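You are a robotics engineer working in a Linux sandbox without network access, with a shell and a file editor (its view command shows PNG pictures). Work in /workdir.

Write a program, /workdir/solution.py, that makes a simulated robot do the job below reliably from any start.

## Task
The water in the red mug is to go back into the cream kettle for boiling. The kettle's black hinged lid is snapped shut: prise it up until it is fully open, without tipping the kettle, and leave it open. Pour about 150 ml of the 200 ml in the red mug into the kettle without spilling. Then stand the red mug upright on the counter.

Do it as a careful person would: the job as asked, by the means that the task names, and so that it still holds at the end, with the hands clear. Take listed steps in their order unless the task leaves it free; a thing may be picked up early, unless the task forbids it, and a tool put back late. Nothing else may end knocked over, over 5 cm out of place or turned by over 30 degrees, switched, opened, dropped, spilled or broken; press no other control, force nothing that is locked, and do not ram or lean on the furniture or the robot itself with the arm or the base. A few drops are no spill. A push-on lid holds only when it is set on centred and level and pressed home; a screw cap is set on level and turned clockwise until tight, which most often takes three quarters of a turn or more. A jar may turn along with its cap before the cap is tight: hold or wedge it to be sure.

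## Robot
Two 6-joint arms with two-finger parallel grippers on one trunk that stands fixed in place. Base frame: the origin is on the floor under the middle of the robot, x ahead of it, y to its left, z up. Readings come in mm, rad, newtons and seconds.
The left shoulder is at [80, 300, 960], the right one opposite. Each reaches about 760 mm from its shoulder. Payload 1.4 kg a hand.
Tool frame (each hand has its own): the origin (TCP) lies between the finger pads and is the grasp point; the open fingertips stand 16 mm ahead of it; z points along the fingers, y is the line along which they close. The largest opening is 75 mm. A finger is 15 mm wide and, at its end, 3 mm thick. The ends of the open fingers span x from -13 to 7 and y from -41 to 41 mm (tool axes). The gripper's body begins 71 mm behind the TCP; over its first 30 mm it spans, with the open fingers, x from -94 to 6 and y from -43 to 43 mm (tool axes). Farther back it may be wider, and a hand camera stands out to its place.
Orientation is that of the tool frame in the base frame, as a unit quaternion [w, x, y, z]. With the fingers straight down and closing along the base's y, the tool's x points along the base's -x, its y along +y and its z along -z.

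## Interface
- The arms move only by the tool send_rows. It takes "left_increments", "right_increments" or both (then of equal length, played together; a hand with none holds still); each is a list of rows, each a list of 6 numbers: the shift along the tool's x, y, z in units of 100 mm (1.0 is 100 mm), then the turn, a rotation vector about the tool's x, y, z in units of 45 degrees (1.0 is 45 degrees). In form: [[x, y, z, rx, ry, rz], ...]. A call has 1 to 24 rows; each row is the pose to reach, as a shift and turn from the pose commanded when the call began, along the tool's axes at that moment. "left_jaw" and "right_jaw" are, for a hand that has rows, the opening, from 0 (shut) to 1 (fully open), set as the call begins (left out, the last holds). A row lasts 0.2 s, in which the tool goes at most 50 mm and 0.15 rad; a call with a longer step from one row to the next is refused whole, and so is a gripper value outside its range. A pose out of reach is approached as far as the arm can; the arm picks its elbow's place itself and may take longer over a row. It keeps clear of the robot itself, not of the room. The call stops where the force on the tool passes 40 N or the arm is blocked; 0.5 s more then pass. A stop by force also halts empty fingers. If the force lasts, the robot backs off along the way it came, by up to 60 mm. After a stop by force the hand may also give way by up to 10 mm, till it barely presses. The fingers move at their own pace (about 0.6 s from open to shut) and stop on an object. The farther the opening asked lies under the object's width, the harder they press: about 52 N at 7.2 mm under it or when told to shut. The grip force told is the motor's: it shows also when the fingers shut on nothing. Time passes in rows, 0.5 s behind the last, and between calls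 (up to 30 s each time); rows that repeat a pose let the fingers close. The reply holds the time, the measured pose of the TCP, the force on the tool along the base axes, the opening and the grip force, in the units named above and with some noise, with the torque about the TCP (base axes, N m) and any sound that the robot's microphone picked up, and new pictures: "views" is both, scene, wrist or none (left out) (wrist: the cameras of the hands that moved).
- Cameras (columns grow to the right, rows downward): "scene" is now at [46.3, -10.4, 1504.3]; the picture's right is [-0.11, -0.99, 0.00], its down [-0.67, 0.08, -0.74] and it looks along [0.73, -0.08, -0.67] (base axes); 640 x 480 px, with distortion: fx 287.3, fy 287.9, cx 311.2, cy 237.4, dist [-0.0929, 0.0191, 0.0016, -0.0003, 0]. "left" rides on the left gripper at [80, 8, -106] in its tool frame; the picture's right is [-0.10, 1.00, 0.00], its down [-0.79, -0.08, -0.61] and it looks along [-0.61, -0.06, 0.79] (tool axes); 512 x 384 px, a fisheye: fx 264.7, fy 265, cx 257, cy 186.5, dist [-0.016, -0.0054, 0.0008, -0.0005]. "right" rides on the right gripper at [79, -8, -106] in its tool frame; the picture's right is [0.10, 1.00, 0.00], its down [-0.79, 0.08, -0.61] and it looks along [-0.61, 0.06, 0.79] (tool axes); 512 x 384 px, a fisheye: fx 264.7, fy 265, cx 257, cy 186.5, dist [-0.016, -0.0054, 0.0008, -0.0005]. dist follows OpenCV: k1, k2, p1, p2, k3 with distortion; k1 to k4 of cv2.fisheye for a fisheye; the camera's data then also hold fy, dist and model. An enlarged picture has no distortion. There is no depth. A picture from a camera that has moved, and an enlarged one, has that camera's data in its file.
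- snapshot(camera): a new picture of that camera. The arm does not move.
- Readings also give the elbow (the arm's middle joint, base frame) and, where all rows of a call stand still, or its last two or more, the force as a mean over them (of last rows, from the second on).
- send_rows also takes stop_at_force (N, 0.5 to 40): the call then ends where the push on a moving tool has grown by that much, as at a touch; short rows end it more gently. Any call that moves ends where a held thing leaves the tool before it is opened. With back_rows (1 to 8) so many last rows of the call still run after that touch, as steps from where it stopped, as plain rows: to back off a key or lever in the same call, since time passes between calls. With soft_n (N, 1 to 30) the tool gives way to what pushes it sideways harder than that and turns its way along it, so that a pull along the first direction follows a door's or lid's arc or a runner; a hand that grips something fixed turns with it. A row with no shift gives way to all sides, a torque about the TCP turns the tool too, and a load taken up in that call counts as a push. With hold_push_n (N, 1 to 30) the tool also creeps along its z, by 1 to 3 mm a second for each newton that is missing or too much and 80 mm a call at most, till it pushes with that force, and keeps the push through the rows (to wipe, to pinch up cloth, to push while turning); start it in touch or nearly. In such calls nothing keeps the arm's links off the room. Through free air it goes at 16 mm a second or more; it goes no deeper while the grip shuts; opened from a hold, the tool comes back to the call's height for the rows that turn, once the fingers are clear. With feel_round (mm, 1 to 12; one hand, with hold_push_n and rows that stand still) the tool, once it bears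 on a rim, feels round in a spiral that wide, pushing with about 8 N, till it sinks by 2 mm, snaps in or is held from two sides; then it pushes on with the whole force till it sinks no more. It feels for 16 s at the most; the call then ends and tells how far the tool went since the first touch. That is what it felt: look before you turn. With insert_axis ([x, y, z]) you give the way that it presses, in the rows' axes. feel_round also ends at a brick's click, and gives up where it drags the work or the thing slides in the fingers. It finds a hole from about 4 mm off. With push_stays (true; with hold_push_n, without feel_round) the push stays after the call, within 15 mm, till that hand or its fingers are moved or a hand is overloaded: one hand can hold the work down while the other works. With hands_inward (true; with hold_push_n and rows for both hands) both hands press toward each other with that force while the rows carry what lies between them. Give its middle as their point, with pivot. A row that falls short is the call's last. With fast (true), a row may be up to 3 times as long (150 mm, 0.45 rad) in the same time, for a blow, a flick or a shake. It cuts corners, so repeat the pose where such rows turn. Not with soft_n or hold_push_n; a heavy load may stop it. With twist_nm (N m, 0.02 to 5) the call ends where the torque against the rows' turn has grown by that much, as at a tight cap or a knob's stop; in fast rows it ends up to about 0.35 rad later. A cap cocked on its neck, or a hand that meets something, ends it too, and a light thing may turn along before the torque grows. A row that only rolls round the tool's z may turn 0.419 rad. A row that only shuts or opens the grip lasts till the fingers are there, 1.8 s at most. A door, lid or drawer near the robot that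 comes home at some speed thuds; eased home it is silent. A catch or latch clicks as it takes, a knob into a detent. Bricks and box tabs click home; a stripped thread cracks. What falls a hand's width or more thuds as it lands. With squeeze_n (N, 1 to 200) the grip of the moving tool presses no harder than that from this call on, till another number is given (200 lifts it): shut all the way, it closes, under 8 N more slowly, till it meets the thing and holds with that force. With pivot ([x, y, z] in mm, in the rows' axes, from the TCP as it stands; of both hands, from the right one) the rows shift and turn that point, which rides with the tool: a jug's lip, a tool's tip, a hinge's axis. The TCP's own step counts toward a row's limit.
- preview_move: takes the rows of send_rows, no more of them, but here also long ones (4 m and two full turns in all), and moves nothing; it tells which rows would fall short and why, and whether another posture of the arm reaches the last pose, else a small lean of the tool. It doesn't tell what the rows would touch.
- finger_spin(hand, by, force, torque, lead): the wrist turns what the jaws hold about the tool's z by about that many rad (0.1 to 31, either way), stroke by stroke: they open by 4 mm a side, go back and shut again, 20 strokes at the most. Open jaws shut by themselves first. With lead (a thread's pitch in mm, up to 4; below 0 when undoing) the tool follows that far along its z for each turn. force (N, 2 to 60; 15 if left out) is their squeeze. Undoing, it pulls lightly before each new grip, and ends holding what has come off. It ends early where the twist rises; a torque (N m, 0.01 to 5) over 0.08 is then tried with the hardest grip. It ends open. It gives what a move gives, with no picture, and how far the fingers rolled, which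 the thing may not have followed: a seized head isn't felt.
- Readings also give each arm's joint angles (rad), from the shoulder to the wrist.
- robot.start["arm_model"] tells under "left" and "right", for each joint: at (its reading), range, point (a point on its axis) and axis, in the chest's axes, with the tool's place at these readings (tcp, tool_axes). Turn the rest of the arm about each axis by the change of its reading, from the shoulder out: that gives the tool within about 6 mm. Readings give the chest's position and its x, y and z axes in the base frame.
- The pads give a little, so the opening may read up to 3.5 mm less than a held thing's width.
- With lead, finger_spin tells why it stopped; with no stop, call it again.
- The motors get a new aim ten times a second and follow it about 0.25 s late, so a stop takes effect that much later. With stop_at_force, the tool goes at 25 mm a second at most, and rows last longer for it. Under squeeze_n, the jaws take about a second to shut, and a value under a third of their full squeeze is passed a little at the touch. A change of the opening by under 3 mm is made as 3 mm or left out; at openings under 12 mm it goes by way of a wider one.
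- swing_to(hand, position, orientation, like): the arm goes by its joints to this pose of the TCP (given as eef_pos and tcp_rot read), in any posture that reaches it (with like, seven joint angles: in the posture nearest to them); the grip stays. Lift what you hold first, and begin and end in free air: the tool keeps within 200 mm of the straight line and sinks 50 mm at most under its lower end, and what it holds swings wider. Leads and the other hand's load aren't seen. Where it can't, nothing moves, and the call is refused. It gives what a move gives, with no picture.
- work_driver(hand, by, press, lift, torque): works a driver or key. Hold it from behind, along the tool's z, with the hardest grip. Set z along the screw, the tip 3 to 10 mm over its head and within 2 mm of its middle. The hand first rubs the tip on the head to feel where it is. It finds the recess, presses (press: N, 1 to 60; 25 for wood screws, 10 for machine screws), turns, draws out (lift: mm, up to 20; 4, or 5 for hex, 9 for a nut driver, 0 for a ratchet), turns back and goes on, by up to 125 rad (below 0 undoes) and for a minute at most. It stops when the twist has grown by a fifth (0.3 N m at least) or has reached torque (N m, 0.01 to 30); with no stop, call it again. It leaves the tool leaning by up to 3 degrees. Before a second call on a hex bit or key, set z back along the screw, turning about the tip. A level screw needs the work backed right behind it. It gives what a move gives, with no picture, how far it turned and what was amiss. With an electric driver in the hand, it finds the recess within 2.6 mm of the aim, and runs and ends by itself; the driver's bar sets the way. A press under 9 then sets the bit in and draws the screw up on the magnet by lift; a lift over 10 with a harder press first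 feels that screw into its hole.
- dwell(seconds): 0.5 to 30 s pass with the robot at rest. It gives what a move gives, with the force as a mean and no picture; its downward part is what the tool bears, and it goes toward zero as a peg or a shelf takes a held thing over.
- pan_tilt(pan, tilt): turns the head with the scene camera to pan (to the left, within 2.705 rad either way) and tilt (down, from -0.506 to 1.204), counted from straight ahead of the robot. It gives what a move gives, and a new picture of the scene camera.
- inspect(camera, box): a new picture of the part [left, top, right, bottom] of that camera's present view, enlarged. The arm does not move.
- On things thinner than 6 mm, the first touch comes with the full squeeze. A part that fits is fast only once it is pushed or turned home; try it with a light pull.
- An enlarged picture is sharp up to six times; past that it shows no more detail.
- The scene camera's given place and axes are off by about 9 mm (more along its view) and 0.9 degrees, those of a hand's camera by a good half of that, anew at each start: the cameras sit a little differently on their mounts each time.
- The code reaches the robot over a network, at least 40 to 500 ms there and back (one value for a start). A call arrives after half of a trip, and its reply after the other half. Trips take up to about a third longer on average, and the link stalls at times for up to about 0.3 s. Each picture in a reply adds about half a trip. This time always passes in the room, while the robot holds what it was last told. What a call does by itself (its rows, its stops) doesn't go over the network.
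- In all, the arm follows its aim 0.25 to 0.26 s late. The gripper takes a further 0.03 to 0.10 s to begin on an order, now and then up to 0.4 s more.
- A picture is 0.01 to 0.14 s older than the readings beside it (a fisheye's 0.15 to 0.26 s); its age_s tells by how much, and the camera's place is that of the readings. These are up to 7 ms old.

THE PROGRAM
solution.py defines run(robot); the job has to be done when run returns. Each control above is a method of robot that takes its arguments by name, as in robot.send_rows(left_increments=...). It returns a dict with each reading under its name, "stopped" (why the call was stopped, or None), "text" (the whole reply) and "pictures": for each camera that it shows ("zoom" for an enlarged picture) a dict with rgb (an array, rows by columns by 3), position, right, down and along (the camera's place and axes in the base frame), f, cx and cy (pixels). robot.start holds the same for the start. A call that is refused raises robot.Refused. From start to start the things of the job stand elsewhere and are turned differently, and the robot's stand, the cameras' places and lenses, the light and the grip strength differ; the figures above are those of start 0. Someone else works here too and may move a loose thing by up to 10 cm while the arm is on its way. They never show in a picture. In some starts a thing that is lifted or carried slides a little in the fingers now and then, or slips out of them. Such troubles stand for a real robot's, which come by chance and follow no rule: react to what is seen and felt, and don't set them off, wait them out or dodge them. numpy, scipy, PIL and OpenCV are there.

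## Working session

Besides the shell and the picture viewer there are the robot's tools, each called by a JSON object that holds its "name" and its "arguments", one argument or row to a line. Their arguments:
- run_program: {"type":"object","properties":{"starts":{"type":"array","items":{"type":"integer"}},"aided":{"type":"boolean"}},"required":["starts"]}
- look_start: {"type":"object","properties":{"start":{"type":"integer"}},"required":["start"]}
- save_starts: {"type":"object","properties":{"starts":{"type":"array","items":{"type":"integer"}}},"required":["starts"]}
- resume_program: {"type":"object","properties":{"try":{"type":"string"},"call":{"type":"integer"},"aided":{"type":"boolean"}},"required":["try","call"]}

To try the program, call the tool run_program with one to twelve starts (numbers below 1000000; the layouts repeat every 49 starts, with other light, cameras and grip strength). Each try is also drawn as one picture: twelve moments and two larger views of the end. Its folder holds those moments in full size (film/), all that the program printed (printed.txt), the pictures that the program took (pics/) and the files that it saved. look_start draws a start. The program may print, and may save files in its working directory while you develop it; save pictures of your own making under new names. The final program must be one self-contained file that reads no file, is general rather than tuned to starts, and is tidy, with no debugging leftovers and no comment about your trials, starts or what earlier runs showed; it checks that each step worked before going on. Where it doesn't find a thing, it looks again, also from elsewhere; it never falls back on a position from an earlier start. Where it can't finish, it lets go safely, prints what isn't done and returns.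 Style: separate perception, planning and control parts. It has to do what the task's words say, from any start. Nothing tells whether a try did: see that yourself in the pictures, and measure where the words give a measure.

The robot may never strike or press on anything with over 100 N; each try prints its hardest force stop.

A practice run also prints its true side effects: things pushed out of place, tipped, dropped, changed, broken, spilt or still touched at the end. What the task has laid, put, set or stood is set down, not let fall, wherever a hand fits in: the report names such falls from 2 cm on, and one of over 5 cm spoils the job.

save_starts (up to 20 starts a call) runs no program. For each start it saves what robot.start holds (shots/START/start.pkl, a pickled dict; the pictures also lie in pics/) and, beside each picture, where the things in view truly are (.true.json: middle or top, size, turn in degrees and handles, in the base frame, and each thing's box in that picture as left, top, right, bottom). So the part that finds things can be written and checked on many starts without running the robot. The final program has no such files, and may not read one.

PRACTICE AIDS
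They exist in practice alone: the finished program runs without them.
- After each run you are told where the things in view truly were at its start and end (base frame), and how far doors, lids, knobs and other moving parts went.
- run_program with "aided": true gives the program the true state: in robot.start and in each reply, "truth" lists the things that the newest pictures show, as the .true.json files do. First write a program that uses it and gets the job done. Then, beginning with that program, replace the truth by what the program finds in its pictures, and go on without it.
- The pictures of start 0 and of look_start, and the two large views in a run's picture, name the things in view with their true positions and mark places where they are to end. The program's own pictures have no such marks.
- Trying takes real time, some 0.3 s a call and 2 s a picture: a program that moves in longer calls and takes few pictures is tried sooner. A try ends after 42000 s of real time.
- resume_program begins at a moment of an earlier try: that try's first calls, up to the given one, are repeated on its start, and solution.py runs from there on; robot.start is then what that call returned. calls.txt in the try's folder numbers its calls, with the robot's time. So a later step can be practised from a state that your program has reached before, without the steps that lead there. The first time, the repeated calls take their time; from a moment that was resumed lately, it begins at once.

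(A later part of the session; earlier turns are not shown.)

```bash
cd /workdir; cat src/d_percept.py
```

```text
# ======================================================================================
# Perception
# ======================================================================================

class View:
    """A picture with its camera. `blocked` tells which points the robot itself hides."""

    def __init__(self, picture, moved=np.eye(4), blocked=None):
        self.rgb, self.blocked = picture["rgb"], blocked
        self.pose = moved @ pose(picture["position"], np.array([picture[k] for k in ("right", "down", "along")]).T)
        self.eye = place_of(self.pose)
        self.focal = np.array([picture["f"], picture.get("fy", picture["f"])])
        self.centre = np.array([picture["cx"], picture["cy"]])
        self.lens = np.array(picture.get("dist", np.zeros(5)), float)
        self.fisheye = picture.get("model") == "fisheye"
        self.size = np.array(self.rgb.shape[1::-1])

    def project(self, points):
        c = (np.asarray(points, float) - self.eye) @ self.pose[:3, :3]
        k = self.lens
        if self.fisheye:
            radius = norm(c[..., :2]) + 1e-9
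            angle = np.arctan2(radius, c[..., 2])
            a2 = np.minimum(angle, 1.5) ** 2
            flat = c[..., :2] * (angle * (1 + a2 * (k[0] + a2 * (k[1] + a2 * (k[2] + a2 * k[3])))) / radius)[..., None]
        else:
            x, y = (c[..., i] / np.maximum(c[..., 2], 1) for i in (0, 1))
            r2 = np.minimum(x * x + y * y, 3)
            gain = 1 + r2 * (k[0] + r2 * (k[1] + r2 * k[4]))
            flat = np.stack([x * gain + 2 * k[2] * x * y + k[3] * (r2 + 2 * x * x),
                             y * gain + k[2] * (r2 + 2 * y * y) + 2 * k[3] * x * y], -1)
        return flat * self.focal + self.centre

    def shows(self, points, border=2):
        pixels = self.project(points)
        inside = ((pixels >= border) & (pixels <= self.size - 1 - border)).all(-1)
        return inside & (norm(pixels - self.centre) < 1.05 * self.focal[0]) if self.fisheye else inside

    def sample(self, image, points):
        pixels = self.project(points).astype(np.float32)
        rows = pixels.reshape(-1, pixels.shape[-2], 2)
        values = cv2.remap(image, rows[..., 0], rows[..., 1], cv2.INTER_LINEAR, borderMode=cv2.BORDER_REPLICATE)
        return values.reshape(pixels.shape[:-1] + image.shape[2:])

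    def grain(self, point):
        """The size of a pixel at a point."""
        return norm(point - self.eye) / self.focal[0]

    def past(self, model, at):
        """The same view, in which a thing at a pose hides what lies behind it."""
        view, undo = copy(self), inverse(at)
        view.blocked = lambda eye, points: (self.blocked(eye, points)
                                            | hidden(carry(undo, eye), carry(undo, points), model.distance, 400, 3))
        return view

    def box_round(self, point, half):
        """The box for an enlarged picture that shows `half` above and below a point."""
        size = np.minimum(half / self.grain(point) * np.array([4 / 3, 1]), self.size / 2 - 1)
        middle = np.clip(self.project(point), size, self.size - size)
        return [int(round(v)) for v in np.r_[middle - size, middle + size]]


def find_edges(view, image, model, at, reach):
    """Searches across each edge of the model's outline for the picture's edge.

    Gives the points, their normals, how far along these the edge lies, and how clear it is (0 to 1).
    """
    points, normals, kinds = model.outline(carry(inverse(at), view.eye))
    points, normals = carry(at, points), normals @ at[:3, :3].T
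    seen = view.shows(points + reach * normals) & view.shows(points - reach * normals)
    if view.blocked is not None:
        seen &= ~view.blocked(view.eye, points)
    points, normals, kinds = points[seen], normals[seen], kinds[seen]
    if not len(points):
        return points, normals, np.zeros(0), np.zeros(0)
    step = max(reach / 12, 0.5 * view.grain(points.mean(0)))
    count = int(np.ceil(reach / step))
    offsets = np.arange(-count - 3, count + 4) * step
    profile = view.sample(image, points[:, None] + offsets[:, None] * normals[:, None])
    rise = (profile[:, 4:] + profile[:, 3:-1] - profile[:, 1:-3] - profile[:, :-4]) / 2
    offsets = offsets[2:-2]
    contrast = np.array([model.CONTRAST[kind] for kind in kinds])[:, None]
    merit = np.tanh(rise / contrast / 2) * (1 - 0.5 * (offsets / reach) ** 2)
    best, rows = merit[:, 1:-1].argmax(1) + 1, np.arange(len(points))
    before, peak, after = (rise[rows, best + k] for k in (-1, 0, 1))
    shift = np.clip(0.5 * (after - before) / np.maximum(2 * peak - before - after, 1e-6), -1, 1)
    return points, normals, offsets[best] + shift * step, np.clip(peak / contrast[:, 0], 0, 1)


class Sighting(NamedTuple):
    """Where a model was found, the share of its outline that lies on edges, and how firmly these fix it."""
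    pose: np.ndarray
    score: float
    points: int
    firmness: np.ndarray

    def support(self):
        """The evidence in all: a long outline that fits counts for more than a short one."""
        return (self.score - 0.35) * self.points


def spread_of(shift, tilt=0.0, yaw=0.0, height=None):
    """The covariance of a pose: three shifts and three turns."""
    return np.diag(np.square([shift, shift, shift if height is None else height, tilt, tilt, yaw]) + 1e-8)


def offset_of(at, guess, middle):
    """The shift of a middle point and the turn that lead from one pose to another."""
    return np.concatenate([carry(at, middle) - carry(guess, middle), rotation_vector(at @ inverse(guess))], -1)


def fit(view, model, guess, spread, reaches=(10, 6, 4, 2.5, 2, 1.5), start=None):
    """Finds the pose at which a model's outline lies on the picture's edges, given a guess and its spread."""
    image = cv2.GaussianBlur(model.feature(view.rgb), (0, 0), 0.8)
    at, stiffness = guess if start is None else start, np.linalg.inv(spread)
    for reach in reaches:
        points, normals, offsets, clear = find_edges(view, image, model, at, reach)
        if len(points) < 12:
            return Sighting(at, 0.0, 0, np.zeros((6, 6)))
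        middle, strayed = carry(at, model.MIDDLE), offset_of(at, guess, model.MIDDLE)
        rows = np.c_[normals, np.cross(points - middle, normals)]
        move, scale = np.zeros(6), reach
        for _ in range(6):
            weights = clear ** 2 / (1 + ((offsets - rows @ move) / scale) ** 2) ** 2 / (0.3 + 0.2 * reach) ** 2
            firmness = rows.T @ (weights[:, None] * rows)
            move = np.linalg.solve(firmness + stiffness, rows.T @ (weights * offsets) - stiffness @ strayed)
            scale = max(0.6 * scale, 0.35 * reach)
        at = pose(move[:3]) @ turn_about(middle, move[3:]) @ at
    tolerance = max(1.0, 1.5 * view.grain(middle))
    return Sighting(at, float(np.mean(clear * (np.abs(offsets - rows @ move) < tolerance))), len(points), firmness)


def edge_agreement(view, image, model, at, shifts, step):
    """How well the model's outline lies on edges of the picture, for each of some shifts of the model."""
    points, normals, kinds = model.outline(carry(inverse(at), view.eye))
    points, normals = carry(at, points), normals @ at[:3, :3].T
    if view.blocked is not None:
        free = ~view.blocked(view.eye, points)
        points, normals, kinds = points[free], normals[free], kinds[free]
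    if not len(points):
        return np.zeros(len(shifts))
    contrast = np.array([model.CONTRAST[kind] for kind in kinds])
    blurred = cv2.GaussianBlur(image, (0, 0), max(0.6, 0.5 * step / view.grain(points.mean(0))))
    points = points + shifts[:, None]
    rise = view.sample(blurred, points + 0.7 * step * normals) - view.sample(blurred, points - 0.7 * step * normals)
    return ((np.tanh(rise / contrast / 1.5) - 0.2) * view.shows(points)).sum(-1)


def best_apart(scores, places, spacing, count):
    """The indices of the highest scores whose places lie some way apart."""
    scores, chosen = scores.copy(), []
    while len(chosen) < count and np.isfinite(scores).any():
        chosen.append(int(np.argmax(scores)))
        scores[norm(places - places[chosen[-1]]) < spacing] = -np.inf
    return chosen


def search(view, model, guess, spread, span):
    """As fit, for a model that may lie up to `span` from the guess."""
    along = unit(carry(guess, model.MIDDLE) - view.eye)
    axes = tool_pose((0, 0, 0), along, view.pose[:3, 0])[:3, :3]
    across = np.arange(-span, span + 1, 4.0)
    shifts = np.stack(np.meshgrid(across, across, np.linspace(-0.6, 0.6, 5) * span), -1).reshape(-1, 3)
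    scores = edge_agreement(view, model.feature(view.rgb), model, guess, shifts @ axes.T, 4.0)
    starts = [guess] + [pose(axes @ shifts[k]) @ guess for k in best_apart(scores, shifts[:, :2], 10, 3)]
    return max((fit(view, model, guess, spread, (10, 8, 6, 4, 2.5, 2, 1.5), start) for start in starts), key=Sighting.support)


def places_on_counter(view, step):
    """A grid of places on the counter that the view shows."""
    x, y = np.meshgrid(np.arange(280, 860, step), np.arange(-480, 481, step))
    places = np.stack([x.ravel(), y.ravel(), np.full(x.size, COUNTER)], -1)
    return places[view.shows(places + 60 * Z, 12)]


def front_edge(view):
    """How far ahead the counter's top begins: where the yellow of the cupboards under it ends."""
    ahead, rgb = np.arange(230.0, 600, 2), view.rgb.astype(np.float32)
    places = np.stack(np.broadcast_arrays(ahead[:, None], np.arange(-250, 251, 10), COUNTER), -1)
    yellow = np.median(view.sample((rgb[..., 0] + rgb[..., 1] - 2 * rgb[..., 2]) / (rgb.sum(-1) + 30), places), axis=1)
    return ahead[8 + np.argmax(np.convolve(yellow, np.repeat([-1, 1], 8), "valid"))] + 20


def sample_round(view, image, places, spots):
    """An image's values at spots (radius, angle from the side that faces the eye, height) round upright axes."""
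    radius, angle, height = np.array(spots, float).T
    out = heading(bearing(view.eye - places)[:, None] + angle * DEG)
    return view.sample(image, places[:, None] + radius[:, None] * out + height[:, None] * Z)


def spot_kettle(view):
    """Likely places of the kettle in a wide view: a pale body with a dark top and a dark band at its foot."""
    places, image = places_on_counter(view, 6), cv2.GaussianBlur(brightness(view.rgb), (0, 0), 0.8)
    body = sample_round(view, image, places, [(80 - z / 10, a, z) for a in range(-60, 61, 20) for z in (35, 80, 125, 170)])
    top = sample_round(view, image, places, [(r, a, 200) for a in range(0, 360, 30) for r in (25, 46)])
    band = sample_round(view, image, places, [(79, a, 9) for a in range(-50, 51, 10)])
    scores = np.percentile(body, 50, axis=1) - 0.6 * top.mean(1) - 0.4 * band.mean(1)
    return [places[k] for k in best_apart(scores, places, 80, 3) if scores[k] > 0.25]


def spot_mug(view):
    """Likely places of the red mug in a wide view: a red body under a pale mouth."""
    places, image = places_on_counter(view, 6), np.clip(redness(view.rgb) / 0.3, 0, 1)
    body = sample_round(view, image, places, [(39, a, z) for a in range(-60, 61, 20) for z in (12, 35, 58, 82)])
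    mouth = sample_round(view, image, places, [(26, a, 95) for a in range(0, 360, 45)])
    scores = body.mean(1) - 0.5 * mouth.mean(1)
    return [places[k] for k in best_apart(scores, places, 60, 2) if scores[k] > 0.3]


def find_standing(view, model, place):
    """Fits a thing that stands near a place in the head's enlarged view, at any turn."""
    image, spread = model.feature(view.rgb), spread_of(15, 1 * DEG, 0.15, 9)
    across = np.arange(-12, 13, 4.0)
    shifts = np.stack(np.meshgrid(across, across, [0.0]), -1).reshape(-1, 3)
    yaws = np.arange(0, 360, 10) * DEG
    scores = np.array([edge_agreement(view, image, model, upright(place, yaw), shifts, 4.0) for yaw in yaws])
    guesses = [upright(place + shifts[scores[k].argmax()], yaws[k]) for k in best_apart(scores.max(1), heading(yaws), 0.3, 4)]
    first = max((fit(view, model, guess, spread) for guess in guesses), key=Sighting.support)
    # With the place known, a finer scan shows the turn more surely.
    guesses = first.pose @ upright((0, 0, 0), np.arange(0, 360, 3) * DEG)
    scores = [edge_agreement(view, image, model, guess, np.zeros((1, 3)), 2.0)[0] for guess in guesses]
    return max(first, fit(view, model, guesses[np.argmax(scores)], spread, (4, 2.5, 2, 1.5)), key=Sighting.support)


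def stand_on_counter(model, at):
    """The upright pose on the counter that lies nearest to a fitted one."""
    return upright(np.r_[carry(at, model.MIDDLE)[:2], COUNTER], yaw_of(at))


def lid_angle(view, kettle, spread, angles):
    """Of some angles of the lid, the one at which the kettle's outline agrees best with the picture."""
    return max(angles, key=lambda angle: fit(view, Kettle(angle), kettle, spread).support())


def lid_rises(view, kettle):
    """Whether the kettle shows in a hand's view with its lid ajar, and not clearly better with the lid shut."""
    shut, *ajar = [fit(view, Kettle(lid * DEG), kettle, spread_of(8, 0.06, 0.08)).support() for lid in (0, 7, 12, 18, 24)]
    return max(ajar) > max(shut - 12, 0)


def find_held(view, mug, pads):
    """Fits a held mug near a pose; if it is not there, also where it would be had it swung and slid between the pads."""
    swing = 0.15 * np.r_[np.cross(mug[:3, 1], carry(mug, Mug.MIDDLE) - pads), mug[:3, 1]]
    model, spread = Mug(), spread_of(2, 0.03, 0.03) + np.outer(swing, swing)
    sightings = [fit(view, model, mug, spread, (4, 2.5, 2, 1.5))]
    if sightings[0].score < 0.75:
        guesses = [pose(-slide * mug[:3, 2]) @ turn_about(pads, -droop * DEG * mug[:3, 1]) @ mug
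                   for slide in range(0, 41, 5) for droop in range(-12, 33, 4)]
        image = model.feature(view.rgb)
        scores = [edge_agreement(view, image, model, guess, np.zeros((1, 3)), 4.0)[0] for guess in guesses]
        sightings += [fit(view, model, guesses[k], spread, (4, 2.5, 2, 1.5)) for k in np.argsort(scores)[-3:]]
    return max(sightings, key=lambda sighting: sighting.support() - 0.2 * gap(sighting.pose, mug)[0])


def water_volume(view, mug):
    """The ml in the mug, from where the water's bluish tint ends on its far wall; None if that does not show."""
    eye, up = carry(inverse(mug), view.eye), mug[2, :3]
    wall = Mug.BORE * heading(bearing(eye) + np.pi + np.linspace(-1.1, 1.1, 41))
    heights = np.arange(Mug.FLOOR, Mug.HEIGHT - 6, 0.25)
    points = wall + (heights[:, None] - wall @ up / up[2])[..., None] * Z
    share = (Mug.HEIGHT - points[..., 2]) / (eye[2] - points[..., 2])
    seen = (norm((points + share[..., None] * (eye - points))[..., :2]) < Mug.BORE - 1.5)[:-12]
    rgb = view.rgb.astype(np.float32)
    tint = view.sample((rgb[..., 1] + rgb[..., 2] - 2 * rgb[..., 0]) / (rgb.sum(-1) + 30), carry(mug, points))
    drop = np.clip(tint[:-12] - tint[12:], -0.12, 0.12)
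    scores = np.convolve((drop * seen).sum(1) / (seen.sum(1) + 5), np.ones(3) / 3, "same")
    if scores.max() < 0.03:
        return None
    return Mug.ML_PER_MM * (heights[scores.argmax()] - Mug.EMPTY_LINE)


class Posture:
    """An arm's kinematics, with what its camera has shown of how the true pose differs from the read one.

    A Kalman filter holds an offset for each joint, and a shift and turn of the tool that drift as it moves.
    """

    def __init__(self, side):
        self.side, self.state = side, np.zeros(12)
        self.spread = np.diag(np.square(np.r_[[2.5 * DEG] * 6, [8.0] * 3, [1.0 * DEG] * 3]))

    def tool(self, q, state=None):
        state = self.state if state is None else state
        return forward(self.side, q + state[..., :6])[0] @ pose(state[..., 6:9], rotation(state[..., 9:]))

    def joints(self, tool):
        """The joint angles for tool poses, and how far they stay from any limit (in degrees, or 2 mm of reach)."""
        q, spare = solve_joints(self.side, tool @ inverse(pose(self.state[6:9], rotation(self.state[9:]))), 12 * DEG)
        q = q - self.state[:6]
        return q, np.minimum(np.minimum(q - JOINT_LOW, JOINT_HIGH - q).min(-1) / DEG, spare / 2)

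    def loosen(self, shift, turn):
        self.spread[6:, 6:] += spread_of(shift, turn, turn)

    def sensitivity(self, q, point):
        """How a point that rides with the tool shifts and turns with each part of the state."""
        tool = self.tool(q)
        return offset_of(self.tool(q, self.state + 1e-4 * np.eye(12)), tool, carry(inverse(tool), point)).T / 1e-4

    def spread_at(self, q, point):
        rows = self.sensitivity(q, point)
        return rows @ self.spread @ rows.T

    def learn(self, q, model, expected, spread, sighting):
        """Takes in that a thing, expected at a pose with this spread in all, was seen elsewhere."""
        rows, stiffness = self.sensitivity(q, carry(expected, model.MIDDLE)), np.linalg.inv(spread)
        gain = self.spread @ rows.T @ stiffness
        self.state = self.state - gain @ offset_of(sighting.pose, expected, model.MIDDLE)
        self.spread = self.spread - gain @ (spread - np.linalg.inv(stiffness + sighting.firmness / 8)) @ gain.T
```

```bash
cd /workdir; cat src/e_plan.py
```

```text
# ======================================================================================
# Planning
# ======================================================================================

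ENOUGH, PLENTY = 6.0, 14.0  # ease: degrees from a joint's limit, or mm from an obstacle


def grid(*values):
    """Every combination of some values, as one array for each."""
    return [column.ravel() for column in np.meshgrid(*values, indexing="ij")]


def parked_joints(side):
    """An arm out to its side, where it hides nothing from the head."""
    return np.array([0.9 * SIDE[side], -0.1, 1.75, 1.3, 0, 0])


def finger_balls(opening):
    """Balls (x, y, z, radius) that fill the fingers, in the tool frame."""
    one = np.array([(0, 2, 12, 5), (-20, 4, -8, 6), (0, 7, -25, 7), (-38, 7, -24, 7), (-4, 12, -45, 12), (-56, 12, -46, 12)])
    one = one + (0, opening / 2, 0, 0)
    return np.r_[one, one * (1, -1, 1, 1)]


def body_balls(opening):
    """Balls that fill the gripper's body, its motor and its camera."""
    reach = max(45.0, opening / 2 + 31) - 15
    plate = [(x, y, -78, 19) for x in (-10, -44, -79) for y in (-reach, 0, reach)]
    rest = [(-44, 0, -115, 32), (-44, 0, -145, 32), (-80, 0, -108, 17),
            (5, 0, -122, 13), (30, 0, -121, 14), (55, 0, -120, 16), (88, 0, -118, 24)]
    return np.array(plate + rest, float)


def hand_balls(opening):
    return np.r_[body_balls(opening), finger_balls(opening)]


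def mug_balls(mug):
    """Balls that fill a mug at a pose."""
    middles = [26 * heading(angle) + z * Z for angle in np.arange(0, 360, 40) * DEG for z in (12, 48, 84)]
    return np.insert(carry(mug, middles), 3, 15, axis=1)


def arm_balls(side, q):
    """Middles and radii of balls that fill the arm's links."""
    shoulder, elbow, knuckle, wrist = np.moveaxis(forward(side, q)[1], -2, 0)
    back = unit(np.cross(wrist - knuckle, heading(q[..., 0] + np.pi / 2)))
    middles = [wrist, wrist + 55 * back, knuckle, knuckle + 45 * back]
    middles += [elbow + share * (knuckle - elbow) for share in (0, 0.2, 0.4, 0.6, 0.8)]
    middles += [shoulder + share * (elbow - shoulder) for share in (0.45, 0.7)]
    return np.stack(middles, -2), np.array([38, 44, 44, 38, 58, 52, 45, 42, 42, 48, 50], float)


class Room(NamedTuple):
    """What an arm has to keep clear of. The counter begins at `front`; beyond `back` it holds other crockery."""
    kettle: np.ndarray = None
    lid: float = 0.0
    mug: np.ndarray = None
    front: float = 300.0
    back: float = 500.0

    def distance(self, points, side):
        other = "right" if side == "left" else "left"
        parked, joints = forward(other, parked_joints(other))
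        parts = [box_distance(points, (self.front - 40, -900, 0), (1200, 900, COUNTER)),
                 box_distance(points, (self.back, -900, 0), (1200, 900, COUNTER + 100)),
                 box_distance(points, (600, -900, 0), (1200, -400, 1220)),  # the appliances
                 box_distance(points, (-200, -70, 0), (50, 70, 1700)),  # the mast of the head
                 polyline_distance(points, np.r_[joints[:3], [place_of(parked)]]) - 80,
                 900 - points[..., 0]]
        if self.kettle is not None:
            parts.append(Kettle(self.lid).distance(carry(inverse(self.kettle), points)))
        if self.mug is not None:
            parts.append(Mug().distance(carry(inverse(self.mug), points)))
        return np.minimum.reduce(parts)

    def clearance(self, side, q, tools, balls):
        middles, radii = arm_balls(side, q)
        points = np.concatenate([carry(tools, balls[:, :3]), middles], -2)
        return (self.distance(points, side) - np.r_[balls[:, 3], radii]).min(-1)


def ease(posture, stages):
    """How easily an arm takes the poses of some stages, for each of many candidates.

    A stage is the tool's poses, the room then, the balls that fill the hand, and the clearance to keep in hand.
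    """
    solved = [posture.joints(tools) for tools, *_ in stages]
    least = np.minimum(np.min([margin for _, margin in solved], axis=0), PLENTY)
    for (before, _), (after, _) in zip(solved, solved[1:]):
        least[np.abs(after - before).max(-1) > 80 * DEG] = -np.inf
    for (q, _), (tools, room, balls, keep) in zip(solved, stages):
        left = least > 0
        if left.any():
            least[left] = np.minimum(least[left], room.clearance(posture.side, q[left], tools[left], balls) - keep)
    return least


def find_route(start, end, spread, judge):
    """A short way between two points in any coordinates, along which judge(points) stays large."""
    random, shares = np.random.default_rng(0), np.linspace(0, 1, 9)[1:, None]
    wanted = min(5, judge(np.array([start, end])).min() - 3)
    for width in (1, 2, 3, 3):
        best = np.linspace(start, end, 4)
        for scale in (width, width, 1.0, 0.6, 0.6, 0.3):
            corners = np.repeat(best[None], 50, axis=0)
            corners[1:, 1:3] += scale * spread * (random.normal(size=(49, 1, len(start))) + 0.7 * random.normal(size=(49, 2, len(start))))
            ways = (corners[:, :-1, None] + shares * np.diff(corners, axis=1)[:, :, None]).reshape(50, -1, len(start))
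            ways = np.concatenate([corners[:, :1], ways], axis=1)
            margins = judge(ways)
            tolls = 1 + (np.maximum(60 - margins, 0) / 15) ** 2 + 5 * np.maximum(10 - margins, 0)
            chosen = np.argmin((norm(np.diff(ways, axis=1) / spread) * (tolls[:, 1:] + tolls[:, :-1])).sum(1))
            best = corners[chosen]
        if judge(resample(best, 0.2 * spread.min())).min() > wanted:
            return best
    raise Trouble("no free way for the arm")


def route_empty(posture, room, start, end, opening):
    """Joint angles close together on a free way for an empty hand."""
    def judge(q):
        limits = np.minimum(q - COMMAND_LOW, COMMAND_HIGH - q).min(-1) / DEG
        return np.minimum(room.clearance(posture.side, q, posture.tool(q), hand_balls(opening)), 30 + 6 * limits)

    return resample(find_route(start, end, np.array([0.2, 0.25, 0.25, 0.35, 0.35, 0.35]), judge), 0.03)[1:]


def route_upright(posture, room, hold, start, end):
    """Poses close together on a free way for the upright mug, which the tool holds at the pose `hold` in it."""
    balls = np.r_[hand_balls(14), mug_balls(inverse(hold))]

    def judge(way):
        tools = upright(way[..., :3], way[..., 3] / 200) @ hold
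        q, margin = posture.joints(tools)
        return np.minimum(room.clearance(posture.side, q, tools, balls), 4 * margin)

    ends = [np.r_[place_of(mug), 200 * (np.pi + wrap(yaw_of(mug) - np.pi))] for mug in (start, end)]
    way = resample(find_route(*ends, np.array([50.0, 50, 50, 50]), judge), 10)[1:]
    return upright(way[:, :3], way[:, 3] / 200)


class Prise(NamedTuple):
    """The shut fingers as a blade that goes in at the spout and levers the lid up. Poses are in the kettle's frame.

    The blade lies on one `face`, is turned in its plane by `skew`, and goes in at the slope `steep`.
    """
    side: str
    skew: float
    face: int
    steep: float

    def askew(self):
        """How far the blade, whose one edge slants, points off the kettle's middle plane."""
        return self.skew + 20 * DEG * self.face

    def blade(self, x, z, slope, length=0.0):
        """The blade that slopes down over the point (x, z), reaches `length` beyond it and lies evenly in the spout."""
        skew, face, slope, askew = (np.asarray(value)[..., None] for value in (self.skew, self.face, slope, self.askew()))
        up, ahead = np.sin(slope) * X + np.cos(slope) * Z, np.cos(slope) * X - np.sin(slope) * Z
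        tip = x * X + z * Z + length * ahead + 22 * askew * Y
        return tool_pose(tip, np.cos(skew) * ahead + np.sin(skew) * Y, face * up) @ pose((1, 0, -18))

    def coming(self):
        """The poses on the way to the spout."""
        return [self.blade(-66, 208, 48 * DEG) @ pose(-85 * Z), self.blade(-56, 200, self.steep, -30), self.dipping(-10)]

    def dipping(self, depth):
        return self.blade(-53, Kettle.HEIGHT - depth, self.steep)

    def levering(self, slope):
        return pose(np.multiply.outer(-slope / DEG / 10, Z)) @ self.blade(-54, 201, slope, 26)

    def lifting(self, lid):
        x, _, z = carry(Lid(lid).pose, (-22, 0, 187))
        return self.blade(x - 25, z + 3, 8 * DEG, 26)


def plan_prise(postures, room, least):
    """The best way to prise the lid, or None. The steeper and straighter the blade, the farther it gets under the lid."""
    options = []
    for side, posture in postures.items():
        askew, face, steep = grid(np.arange(-30, 31, 5) * DEG, (1, -1), np.array([50, 55, 60, 66]) * DEG)
        ways, balls = Prise(side, askew - 20 * DEG * face, face, steep), body_balls(0)
        stages = [(tools, 0) for tools in ways.coming() + [ways.levering(steep)]]
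        stages += [(ways.levering(8 * DEG), 5 * DEG), (ways.lifting(45 * DEG), 50 * DEG), (ways.lifting(Lid.FULLY_OPEN), Lid.FULLY_OPEN)]
        eases = ease(posture, [(room.kettle @ tools, room._replace(lid=lid), balls, 0) for tools, lid in stages])
        bites = (0.5 * steep - 0.2 * np.abs(askew)) / DEG - 12.5
        worth = 0.7 * np.minimum(eases, 10) + bites
        options += [(worth[k], Prise(side, ways.skew[k], face[k], steep[k])) for k in np.flatnonzero(np.minimum(eases, bites) > least)]
    return best_of(options)


def best_of(options):
    """Of pairs of a worth and a plan, the plan of most worth; None if there is none."""
    return max(options, key=lambda option: option[0])[1] if options else None


def volume_at(tilt):
    """The ml that stay in the mug at a tilt, with the water standing a millimetre over the lip."""
    across, tilt = np.linspace(-Mug.BORE, Mug.BORE, 281), np.asarray(tilt)[..., None]
    depths = np.maximum(Mug.HEIGHT - Mug.FLOOR + 1 / np.cos(tilt) - np.tan(tilt) * (Mug.BORE - across), 0)
    return depths @ (2 * np.sqrt(Mug.BORE ** 2 - across ** 2)) * (across[1] - across[0]) / 1000


def tilt_leaving(volume):
    tilts = np.arange(0, 89, 0.25) * DEG
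    return np.interp(-volume, -volume_at(tilts), tilts)


def pinch(place, toward, pitch):
    """The tool at a place, with its fingers pointing to a bearing and pitched down, and closing level."""
    pitch = np.asarray(pitch)[..., None]
    return tool_pose(place, np.cos(pitch) * heading(toward) - np.sin(pitch) * Z, heading(toward + np.pi / 2))


def backed_off(tool, back, up):
    return pose(up * Z) @ tool @ pose(-back * Z)


class Grasp(NamedTuple):
    """The tool's pose in a thing's frame, the way there (mm back and up), the opening for it, and the widths of a good grip."""
    hold: np.ndarray
    way: tuple
    opening: float
    widths: tuple

    def tools(self):
        return [backed_off(self.hold, back, up) for back, up in self.way]


HANDLE_HOLD = pinch((59, 0, 49), np.pi, 33 * DEG)
BY_HANDLE = Grasp(HANDLE_HOLD, ((90, 25), (45, 5), (10, 0)), 48, (9, 18))
by_rim = partial(Grasp, way=((50, 45), (20, 23)), opening=26, widths=(1.5, 14))
by_kettle_handle = partial(Grasp, way=((80, 0), (40, 0)), opening=50, widths=(15, 30))


class Pour(NamedTuple):
    """The mug tilts toward the bearing `toward` in the kettle's frame, with its handle at `handle` from that way.

    Its lip keeps `shy` from the middle of the mouth, away from the lid, and `lift` over the lowest way.
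    """
    toward: float
    handle: float
    shy: float
    lift: float

    def mug(self, tilt):
        """The mug's pose in the kettle's frame. The lip goes well in, since a thin stream runs back under the mug."""
        ahead = np.interp(tilt / DEG, [0, 25, 38, 50], [-130, -60, -12, 4])
        height = np.interp(tilt / DEG, [0, 25, 38, 50, 60, 75], [56, 72, 84, 70, 53, 32]) + self.lift
        lip = np.multiply.outer(Kettle.HEIGHT + height, Z) - np.multiply.outer(self.shy, X) + ahead * heading(self.toward)
        return upright(lip, self.toward) @ pose(axes=rotation(tilt * Y)) @ upright((-38, 0, -Mug.HEIGHT), self.handle)


def hanging(posture, tools, hold):
    """How far the tool with the full mug lies from its command. At about 80 mm the robot takes the arm to be blocked."""
    q = posture.joints(tools)[0]
    commands = q - sag(posture.side, q, Mug.weight_with(STATED_FILL), carry(inverse(hold), Mug.CENTRE))
    return gap(forward(posture.side, commands)[0], tools)[0]


def plan_pour(posture, room, hold, least):
    """The best way for an arm to pour into the open kettle, or None."""
    handles = np.array([60, 75, 90, 105, 120]) * DEG
    ways = Pour(*grid(np.arange(0, 360, 10) * DEG, np.r_[handles, -handles], (10.0, 16, 22), (0.0, 12, 24)))
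    room, balls = room._replace(lid=Lid.FULLY_OPEN, mug=None), np.r_[hand_balls(14), mug_balls(inverse(hold))]
    tools = np.array([room.kettle @ ways.mug(tilt * DEG) @ hold for tilt in (0, 25, 38, 50, 60, 74)])
    eases = ease(posture, [(stage, room, balls, 3) for stage in tools])
    if eases.max() <= least:
        return None
    hangs = np.full(len(eases), np.inf)
    hangs[eases > least] = hanging(posture, tools[:3, eases > least], hold).max(0)
    worth = eases - 0.6 * np.maximum(hangs - 55, 0) - ways.lift / 5 - ways.shy / 3 - 6 * np.abs(np.cos(ways.handle))
    return best_of([(worth[k], Pour(*(column[k] for column in ways))) for k in np.flatnonzero(hangs < 84 - 3 * least)])


def ease_of_taking(posture, room, mugs):
    """How easily an arm takes mugs at some poses by the handle and lifts them."""
    tools, room, balls = mugs @ HANDLE_HOLD, room._replace(mug=None), hand_balls(BY_HANDLE.opening)
    return ease(posture, [(mugs @ BY_HANDLE.tools()[0], room, balls, 16), (tools, room, balls, 0), (pose(70 * Z) @ tools, room, balls, 16)])


def plan_showings(posture, room, hold, eye):
    """Up to two poses of the held mug at which the head sees deep into it past the hand."""
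    x, y, z, turn = grid((320, 360, 400, 440), (-200, -120, -40, 40, 120), (975, 1030), np.arange(45, 316, 15) * DEG)
    places = np.c_[x, y, z]
    mugs = upright(places, bearing(places - eye) + turn)
    eases = ease(posture, [(mugs @ hold, room, np.r_[hand_balls(14), mug_balls(inverse(hold))], 20)])
    depth = 2 * Mug.BORE * (eye[2] - z - Mug.HEIGHT) / norm((places - eye)[:, :2])
    worth = eases + np.minimum(depth, 95) - 0.02 * norm(places - place_of(room.kettle))
    return mugs[best_apart(np.where((eases > ENOUGH) & (np.cos(turn) > -0.6), worth, -np.inf), places, 70, 2)]


def plan_standing(posture, room, taken, home):
    """Where to stand the mug: near where it was taken, but neither at the counter's edge nor far back."""
    x, y, _ = place_of(taken)
    inward = np.clip(x, room.front + 85, room.front + 260) - x
    share, aside, turn = grid((1, 0.7, 0.35), np.arange(-60, 61, 30), np.arange(-30, 31, 15) * DEG)
    mugs = upright(np.c_[x + share * inward, y + aside, np.full(len(turn), COUNTER)], yaw_of(taken) + turn)
    apart = np.min([Kettle(room.lid).distance(carry(inverse(kettle), place_of(mugs) + 50 * Z))
                    for kettle in (room.kettle, home)], axis=0)
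    good = (ease_of_taking(posture, room, mugs) > ENOUGH) & (apart > 90)
    costs = (1 - share) * abs(inward) + 0.1 * np.abs(aside) + 0.1 * np.abs(turn) / DEG
    return best_of([(-abs(inward), taken)] + [(-costs[k], mugs[k]) for k in np.flatnonzero(good)])


def standing_hold(hold):
    """The tool's pose in a standing mug's frame that lies nearest to a hold and keeps the camera off the counter."""
    for _ in range(30):
        if carry(hold, body_balls(0)[-1, :3])[2] > 30:
            break
        hold = hold @ pose(axes=rotation(DEG * Y))
    return hold


def lowest(mug):
    """The height of the lowest point of a mug's foot."""
    return mug[2, 3] - Mug.FOOT_R * np.sin(tilt_of(mug))


class Slide(NamedTuple):
    """An arm takes a thing and slides it over the counter to the pose `goal`."""
    side: str
    grasp: Grasp
    goal: np.ndarray


def between(start, goal, share):
    """The upright pose a share of the way from one to another."""
    return upright(place_of(start) + share * (place_of(goal) - place_of(start)),
                   yaw_of(start) + share * wrap(yaw_of(goal) - yaw_of(start)))


def rim_hold(around, toward, pitch):
    """The tool in the mug's frame with its wall between the fingertips, which stay over the water."""
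    depth, ahead = (np.interp(pitch / DEG, [33, 45, 60, 75], values)[:, None] for values in ([18, 22, 24, 24], [10, 6, -2, -10]))
    corner = (Mug.RADIUS + Mug.BORE) / 2 * heading(around) + ahead * heading(toward) + (Mug.HEIGHT - depth) * Z
    return pinch(corner, toward, pitch) @ pose((-7, 0, -16))


def mug_goals(postures, room, pourers, least):
    """Poses to slide the mug to that bring its handle into, or nearer to, the reach of an arm that can pour; and their costs."""
    x, y, _ = place_of(room.mug)
    inner = np.clip(max(room.front + 80, 500) - x, -130, 30)
    steps = np.unique(np.round(np.array(grid((0, inner / 2, inner), (-160, -80, -40, 0, 40, 80, 160))).T, -1), axis=0)
    step, turn = grid(range(len(steps)), np.arange(-180, 180, 10) * DEG)
    goals = upright(np.insert((x, y) + steps[step], 2, COUNTER, axis=1), yaw_of(room.mug) + turn)
    apart = Kettle(room.lid).distance(carry(inverse(room.kettle), place_of(goals) + 50 * Z))
    good = np.max([ease_of_taking(postures[side], room, goals) for side in pourers], axis=0) >= least + 8
    good &= np.roll(good.reshape(-1, 36), 1, 1).ravel() & np.roll(good.reshape(-1, 36), -1, 1).ravel() & (apart > 100)
    if not good.any():
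        return goals[:0], np.zeros(0)
    rest = (np.abs(wrap(turn[:, None] - turn[good])) / DEG + norm(steps[step][:, None] - steps[step][good])).min(1)
    costs = 25 * (rest > 0) + 0.3 * rest + 0.05 * np.abs(turn) / DEG + 0.05 * norm(steps[step]) + 0.01 * steps[step, 0]
    chosen = (rest < rest[(turn == 0) & ~steps[step].any(1)].min()) & (np.abs(turn) < 135 * DEG) & (apart > 90) | good
    return goals[chosen], costs[chosen]


def plan_mug_slide(postures, room, pourers, least):
    """The best slide of the mug, by its rim or its handle, toward an arm that can pour; or None."""
    goals, costs = mug_goals(postures, room, pourers, least)
    if not len(goals):
        return None
    mugs = [between(room.mug, goals, share) for share in (0, 0.33, 0.67, 1)]
    around, way, pitch = grid(np.arange(30, 331, 15) * DEG, (1, -1), np.array([33, 45, 60, 75]) * DEG)
    rims = by_rim(rim_hold(around, around + way * np.pi / 2, pitch))
    (far, near), bare, balls, options = rims.tools(), room._replace(mug=None), body_balls(rims.opening), []
    for side, posture in postures.items():
        eases = np.min([ease_of_taking(posture, room, mug) for mug in mugs], axis=0)
        options += [(eases[k] - costs[k] + 8, Slide(side, BY_HANDLE, goals[k])) for k in np.flatnonzero(eases > least)]
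        first = ease(posture, [(room.mug @ tools, room, balls, keep) for tools, keep in ((far, 16), (near, 0), (rims.hold, 0))])
        hold, goal = grid(np.flatnonzero(first > least), np.arange(len(goals)))
        if len(hold):
            tools = [mug[goal] @ rims.hold[hold] for mug in mugs] + [goals[goal] @ far[hold]]
            eases = np.minimum(first[hold], ease(posture, [(t, bare, balls, 12) for t in tools]))
            worth = eases - costs[goal] + 10 * np.minimum(pitch[hold], 50 * DEG)
            options += [(worth[k], Slide(side, by_rim(rims.hold[hold[k]]), goals[goal[k]])) for k in np.flatnonzero(eases > least)]
    return best_of(options)


def plan_kettle_slide(postures, room, goal, shares, least):
    """A slide of the kettle by its handle to a pose, or a share of the way there; None if there is none."""
    aside, pitch = grid(np.arange(-90, 91, 15) * DEG, np.array([15, 30, 45]) * DEG)
    grasps = by_kettle_handle(pinch((124, 0, 120), np.pi + aside, pitch) @ pose(3 * Z))
    holds, far, balls = grasps.hold, grasps.tools()[0], hand_balls(grasps.opening)
    for share in shares:
        kettles, options = [between(room.kettle, goal, part) for part in np.linspace(0, share, 5)], []
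        gaps = [Kettle(0.0).distance(carry(inverse(kettle), mug_balls(room.mug)[:, :3])).min() for kettle in kettles]
        if min(gaps) < min(45, gaps[0] - 3):
            continue
        way = [(kettles[0], far)] + [(kettle, holds) for kettle in kettles] + [(kettles[-1], far)]
        for side, posture in postures.items():
            eases = ease(posture, [(kettle @ tools, room._replace(kettle=kettle), balls, 0) for kettle, tools in way])
            worth = eases - 3 * np.abs(aside) - 5 * np.abs(pitch - 25 * DEG)
            options += [(worth[k], Slide(side, by_kettle_handle(holds[k]), kettles[-1])) for k in np.flatnonzero(eases > least)]
        if options:
            return best_of(options)
    return None


def pouring_arms(postures, room, least):
    """The arms that can pour into the kettle where it stands, with some ease left for a mug that lies askew in the hand."""
    least = np.clip(least, ENOUGH / 2, ENOUGH + 2)
    return [side for side, posture in postures.items() if plan_pour(posture, room, HANDLE_HOLD, least)]


def workable(postures, room, least):
    """Whether the lid, unless it is open, can be prised and the mug be poured where the kettle stands."""
    return bool((room.lid == Lid.FULLY_OPEN or plan_prise(postures, room, least)) and pouring_arms(postures, room, least))


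def plan_kettle_turn(postures, room, least):
    """A slide toward the nearest pose at which the kettle is workable, even if it falls short a little; or None."""
    most = max(place_of(room.kettle)[0] - room.front - Kettle.FOOT_RADIUS - 10, 0)
    turns, pulls = grid(np.arange(-130, 131, 10) * DEG, np.unique(np.minimum((0, 25, 55, 85), most)))
    for spare, shares in ((4, (1.0,)), (1, (1.0,)), (1, (0.7, 0.4))):
        for k in np.argsort(np.abs(turns) / DEG + 0.7 * pulls):
            places = [upright(place_of(room.kettle) - pull * X, yaw_of(room.kettle) + turn)
                      for pull, turn in ((pulls[k], turns[k]), (0.7 * pulls[k], turns[k] - np.sign(turns[k]) * 8 * DEG))]
            slide = plan_kettle_slide(postures, room._replace(lid=Lid.FULLY_OPEN), places[0], shares, least)
            if slide and all(workable(postures, room._replace(kettle=kettle), least + spare) for kettle in places):
                return slide
    return None
```

```bash
cd /workdir; cat src/g_control.py
```

```text
# ======================================================================================
# Control
# ======================================================================================

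class Arm:
    """One arm with its gripper and camera. Its poses are true ones, as far as they are known."""
    FRICTION = np.array([0.14, 0.5, 0.42, 0.33, 0.3, 0.26]) * DEG  # how far it keeps each joint behind
    TRIM_LIMIT = np.array([2, 2, 2, 6, 6, 6]) * DEG
    HEAVY, RAISE = 4.0, np.array([0, -0.4, -0.4, -0.7, 0, 0]) * DEG  # a load in N; joint turns that lift it a little

    def __init__(self, robot, side):
        self.robot, self.side, self.posture = robot, side, Posture(side)
        self.mount = None
        self.weight, self.load_middle = 0.0, np.zeros(3)  # the load, and its middle in the tool frame
        self.trim, self.sense = np.zeros(6), np.zeros(6)  # for each joint: a learnt offset, and the way it last turned
        self.opening = FULL_OPENING  # what the jaws open to when they let go
        self.way_out = []  # poses in the tool frame that lead away from what the hand is at
        self.take_readings(robot.start)
        self.command = self.aim = self.q

    def take_readings(self, reply):
        w, x, y, z = reply[self.side + "_tcp_rot"]
        self.read = pose(reply[self.side + "_eef_pos"], Rotation.from_quat([x, y, z, w]).as_matrix())
        self.q = solve_joints(self.side, self.read)[0]
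        self.width, self.joint_readings = reply[self.side + "_width"], reply[self.side + "_joint angles"]

    @property
    def tool(self):
        return self.posture.tool(self.q)

    @property
    def target(self):
        return self.posture.tool(self.aim)

    def lead(self, aims, weights):
        """How far the soft joints have to be commanded beyond the angles that they are to take one after another."""
        leads = self.trim - sag(self.side, aims, weights, self.load_middle)
        for lead, step in zip(leads, np.diff(aims, axis=0, prepend=[self.aim])):
            self.sense = np.clip(self.sense + step / (0.08 * DEG), -1, 1)
            lead += self.sense * self.FRICTION
        return leads

    def send(self, aims, opening=None, weights=None, **options):
        """Plays joint angles, one set a row; with `weights` the load changes from row to row."""
        aims, weights = np.atleast_2d(aims), [self.weight] if weights is None else weights
        commands, self.weight = np.clip(aims + self.lead(aims, weights), COMMAND_LOW, COMMAND_HIGH), weights[-1]
        if opening is not None:
            options[self.side + "_jaw"] = opening / FULL_OPENING
        before = self.tool
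        while True:
            tools = forward(self.side, np.r_[[self.command], commands])[0]
            shifts, turns = gap(tools[:-1], tools[1:])
            long = np.flatnonzero((shifts > 48) | (turns > 0.145))
            if not len(long):
                break
            commands = np.insert(commands, long, (np.r_[[self.command], commands][long] + commands[long]) / 2, axis=0)
        for part in np.array_split(commands, (len(commands) + 23) // 24):
            steps = inverse(forward(self.side, self.command)[0]) @ forward(self.side, part)[0]
            rows = np.c_[place_of(steps) / 100, rotation_vector(steps) / (45 * DEG)]
            reply = self.robot.send_rows(**{self.side + "_increments": rows.tolist()}, **options)
            self.take_readings(reply)
            self.command = part[-1]
            if reply["stopped"]:
                self.stay()
                raise Trouble(f"the {self.side} arm was stopped: {reply['stopped']}")
        self.aim = aims[-1]
        way = sum(part / length for part, length in zip(gap(before, self.tool), (100, 0.5)))
        self.posture.loosen(3 * np.sqrt(way), 0.5 * DEG * np.sqrt(way))
        return reply

    def stay(self):
        """Commands the arm anew to where it is. A stop leaves its command unknown, and its load unbalanced."""
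        self.trim, self.sense = np.zeros(6), np.zeros(6)
        self.command = self.aim = self.q
        command = np.clip(self.q - sag(self.side, self.q, self.weight, self.load_middle), COMMAND_LOW, COMMAND_HIGH)
        tool = forward(self.side, command)[0]
        x, y, z, w = Rotation.from_matrix(tool[:3, :3]).as_quat().tolist()
        with suppress(self.robot.Refused):
            self.take_readings(self.robot.swing_to(hand=self.side, position=place_of(tool).tolist(),
                                                   orientation=[w, x, y, z], like=list(self.joint_readings)))
            self.command = command

    def play(self, path, pace, **options):
        """Goes along a dense path of joint angles at `pace` mm a row, starting and ending softly.

        A heavy load arrives from above, so that friction helps to bear it.
        """
        path = np.r_[[self.aim], path]
        tools = forward(self.side, path)[0]
        shifts, turns = gap(tools[:-1], tools[1:])
        run = np.r_[0, np.cumsum(np.maximum(shifts, 320 * turns) + 1e-6)]
        count = int(run[-1] / pace) + 2
        speeds = np.minimum(np.minimum(np.arange(count) + 1, count - np.arange(count)), 2)
        at = np.cumsum(speeds) / speeds.sum() * run[-1]
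        aims = np.stack([np.interp(at, run, column) for column in path.T], -1)
        if self.weight > self.HEAVY:
            aims = np.r_[aims, aims[[-1, -1]]] + np.outer(np.r_[at / run[-1], 0.5, 0], self.RAISE)
        return self.send(aims, **options)

    def follow(self, tools, pace=20, **options):
        """Goes straight from pose to pose."""
        return self.play(self.posture.joints(straight_path(np.r_[[self.target], tools]))[0], pace, **options)

    def move(self, tool, pace=20, **options):
        return self.follow([tool], pace, **options)

    def travel(self, room, q, opening=FULL_OPENING):
        """Takes the empty hand round what is in the room to some joint angles."""
        self.trim, self.opening = np.zeros(6), opening
        self.play(route_empty(self.posture, room, self.aim, np.clip(q, COMMAND_LOW, COMMAND_HIGH), opening), 40, opening=opening)

    def settle(self, tool, within=2.0, tries=4):
        """Goes to a pose close by, and makes up for what the joints stay behind. Gives the distance left."""
        self.move(tool, 10)
        for _ in range(tries):
            shift, turn = gap(self.tool, tool)
            if shift < within and turn < within * 0.5 * DEG:
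                break
            behind = self.aim - self.q
            turning = (behind * self.sense < 0) & (np.abs(behind) > 0.15 * DEG) & (self.weight <= self.HEAVY)
            self.sense = np.where(turning, np.sign(behind), self.sense)
            self.trim = np.clip(self.trim + np.where(turning, 0.25, 0.7) * behind, -self.TRIM_LIMIT, self.TRIM_LIMIT)
            self.play([self.aim], 10)
        return gap(self.tool, tool)[0]

    def bear(self, weight):
        """Takes up or gives away a load bit by bit."""
        self.send([self.aim] * 6, weights=np.linspace(self.weight, weight, 7)[1:])

    def set_down(self, tool):
        """Lowers the load to a pose and presses it lightly until it sinks no more. Gives the height left."""
        self.settle(pose(25 * Z) @ tool, 3)
        self.move(tool, 5)
        self.trim = np.zeros(6)
        self.bear(0.0)
        for depth in (8, 16, 24, 32):
            before = self.tool[2, 3]
            self.move(pose(-depth * Z) @ tool, 5)
            if before - 3 < self.tool[2, 3] < tool[2, 3] + 4:
                break
        return self.tool[2, 3] - tool[2, 3]

    def relax(self):
        """Stops pushing on what the hand holds or touches."""
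        self.trim = np.zeros(6)
        self.play([self.q], 10)

    def set_jaws(self, opening):
        self.opening = opening
        self.send([self.aim] * 6, opening)

    def grip(self, least, most):
        self.send([self.aim] * 6, 0)
        if not least < self.width < most:
            raise Trouble(f"the {self.side} hand shut to {self.width:.0f} mm")

    def withdraw(self):
        way, self.way_out = self.way_out, []
        if way:
            self.follow(self.target @ np.array(way), 15)

    def view(self):
        """A picture of the hand's camera, whose place on the hand is checked against the fingers in it."""
        picture = self.send([self.aim] * 2, views="wrist")["pictures"][self.side]
        if self.mount is None or (self.mount.score < 0.9 and self.width > 40):
            mount = fit(View(picture, inverse(self.read)), Fingers(self.width), np.eye(4), spread_of(5, 0.01, 0.01),
                        (10, 6, 4, 2.5, 1.5, 1))
            if self.mount is None or mount.score > self.mount.score:
                self.mount = mount
        tool, width = self.tool, self.width

        def blocked(eye, points):
            return hidden(carry(inverse(tool), eye), carry(inverse(tool), points), lambda p: gripper_distance(p, width), 400, 3)

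        return View(picture, tool @ inverse(self.mount.pose) @ inverse(self.read), blocked)

    def sight(self, view, model, expected, spread, least=0.45):
        """Finds a standing thing in the hand's view, and learns from it where the hand truly is.

        Gives the thing's pose, or None if it is not seen near the expected one.
        """
        middle = carry(expected, model.MIDDLE)
        spread = spread + self.posture.spread_at(self.q, middle)
        sighting = search(view, model, expected, spread, np.clip(3 * np.sqrt(np.diag(spread)[:3].max()), 12, 60))
        if sighting.score < least:
            return None
        relative = inverse(self.tool) @ sighting.pose
        self.posture.learn(self.q, model, expected, spread, sighting)
        found = self.tool @ relative
        return upright(carry(found, model.MIDDLE) - model.MIDDLE, yaw_of(found))

    def holding(self, view, hold):
        """The tool's pose in the frame of the mug that it holds at about `hold`; None if the mug is not seen there."""
        if self.width < 6:
            return None
        sighting = find_held(view, self.tool @ inverse(hold), carry(self.tool, PADS))
        return inverse(sighting.pose) @ self.tool if sighting.score > 0.5 else None


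class Head:
    """The head's camera."""

    def __init__(self, robot, arms):
        self.robot, self.arms, self.wide = robot, arms, None
        self.found = {}  # for each kind of thing, the pose at which it last appeared to this camera

    def turn(self, pan, tilt=0.85):
        self.wide = View(self.robot.pan_tilt(pan=pan, tilt=tilt)["pictures"]["scene"])

    def blocked(self, eye, points):
        behind = np.zeros(len(points), bool)
        for arm in self.arms:
            (middles, radii), hand = arm_balls(arm.side, arm.q), hand_balls(arm.width)
            middles, radii = np.r_[middles, carry(arm.tool, hand[:, :3])], np.r_[radii, hand[:, 3]]
            behind |= (segment_distance(middles, eye, points[:, None]) < radii + 12).any(1)
        return behind

    def zoom(self, point, half):
        reply = self.robot.inspect(camera="scene", box=self.wide.box_round(point, half))
        return View(reply["pictures"]["zoom"], blocked=self.blocked)

    def find_front(self):
        return front_edge(self.wide)

    def find_kettle(self):
        """The kettle's pose and the angle of its lid, or None."""
        for place in spot_kettle(self.wide):
            view = self.zoom(place + 160 * Z, 200)
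            sighting, lid = max(((find_standing(view, Kettle(lid), place), lid) for lid in (0.0, Lid.FULLY_OPEN)),
                                key=lambda found: found[0].support() + 8 * found[1])
            if sighting.score > 0.55:
                if lid > 0:
                    lid = lid_angle(view, sighting.pose, spread_of(5, 0.01, 0.03), lid - np.array([0, 12, 24, 40]) * DEG)
                self.found[Kettle] = sighting.pose
                return stand_on_counter(Kettle, sighting.pose), lid
        return None

    def find_mug(self):
        """The red mug's pose and the ml in it (None if the water does not show), or None."""
        for place in spot_mug(self.wide):
            view = self.zoom(place + 50 * Z, 90)
            sighting = find_standing(view, Mug(), place)
            if sighting.score > 0.6:
                self.found[Mug] = sighting.pose
                return stand_on_counter(Mug, sighting.pose), water_volume(view, sighting.pose)
        return None

    def sees_moved(self, model):
        """Whether a thing has left the place where it was last found, as far as the arms let the head see it."""
        at = self.found[type(model)]
        sighting = fit(self.zoom(carry(at, model.MIDDLE), 200), model, at, spread_of(8, 1 * DEG, 0.05))
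        return sighting.points > 60 and sighting.score < 0.35

    def read_water(self, mug):
        """The ml in a mug that a hand holds at about this pose, or None."""
        line = carry(mug, Mug.MIDDLE) - self.wide.eye
        self.turn(float(bearing(line)), float(np.arctan2(-line[2], norm(line[:2]))))
        view = self.zoom(carry(mug, Mug.MIDDLE), 100)
        sighting = search(view, Mug(), mug, spread_of(25, 0.07, 0.1), 50)
        return water_volume(view, sighting.pose) if sighting.score > 0.5 else None
```

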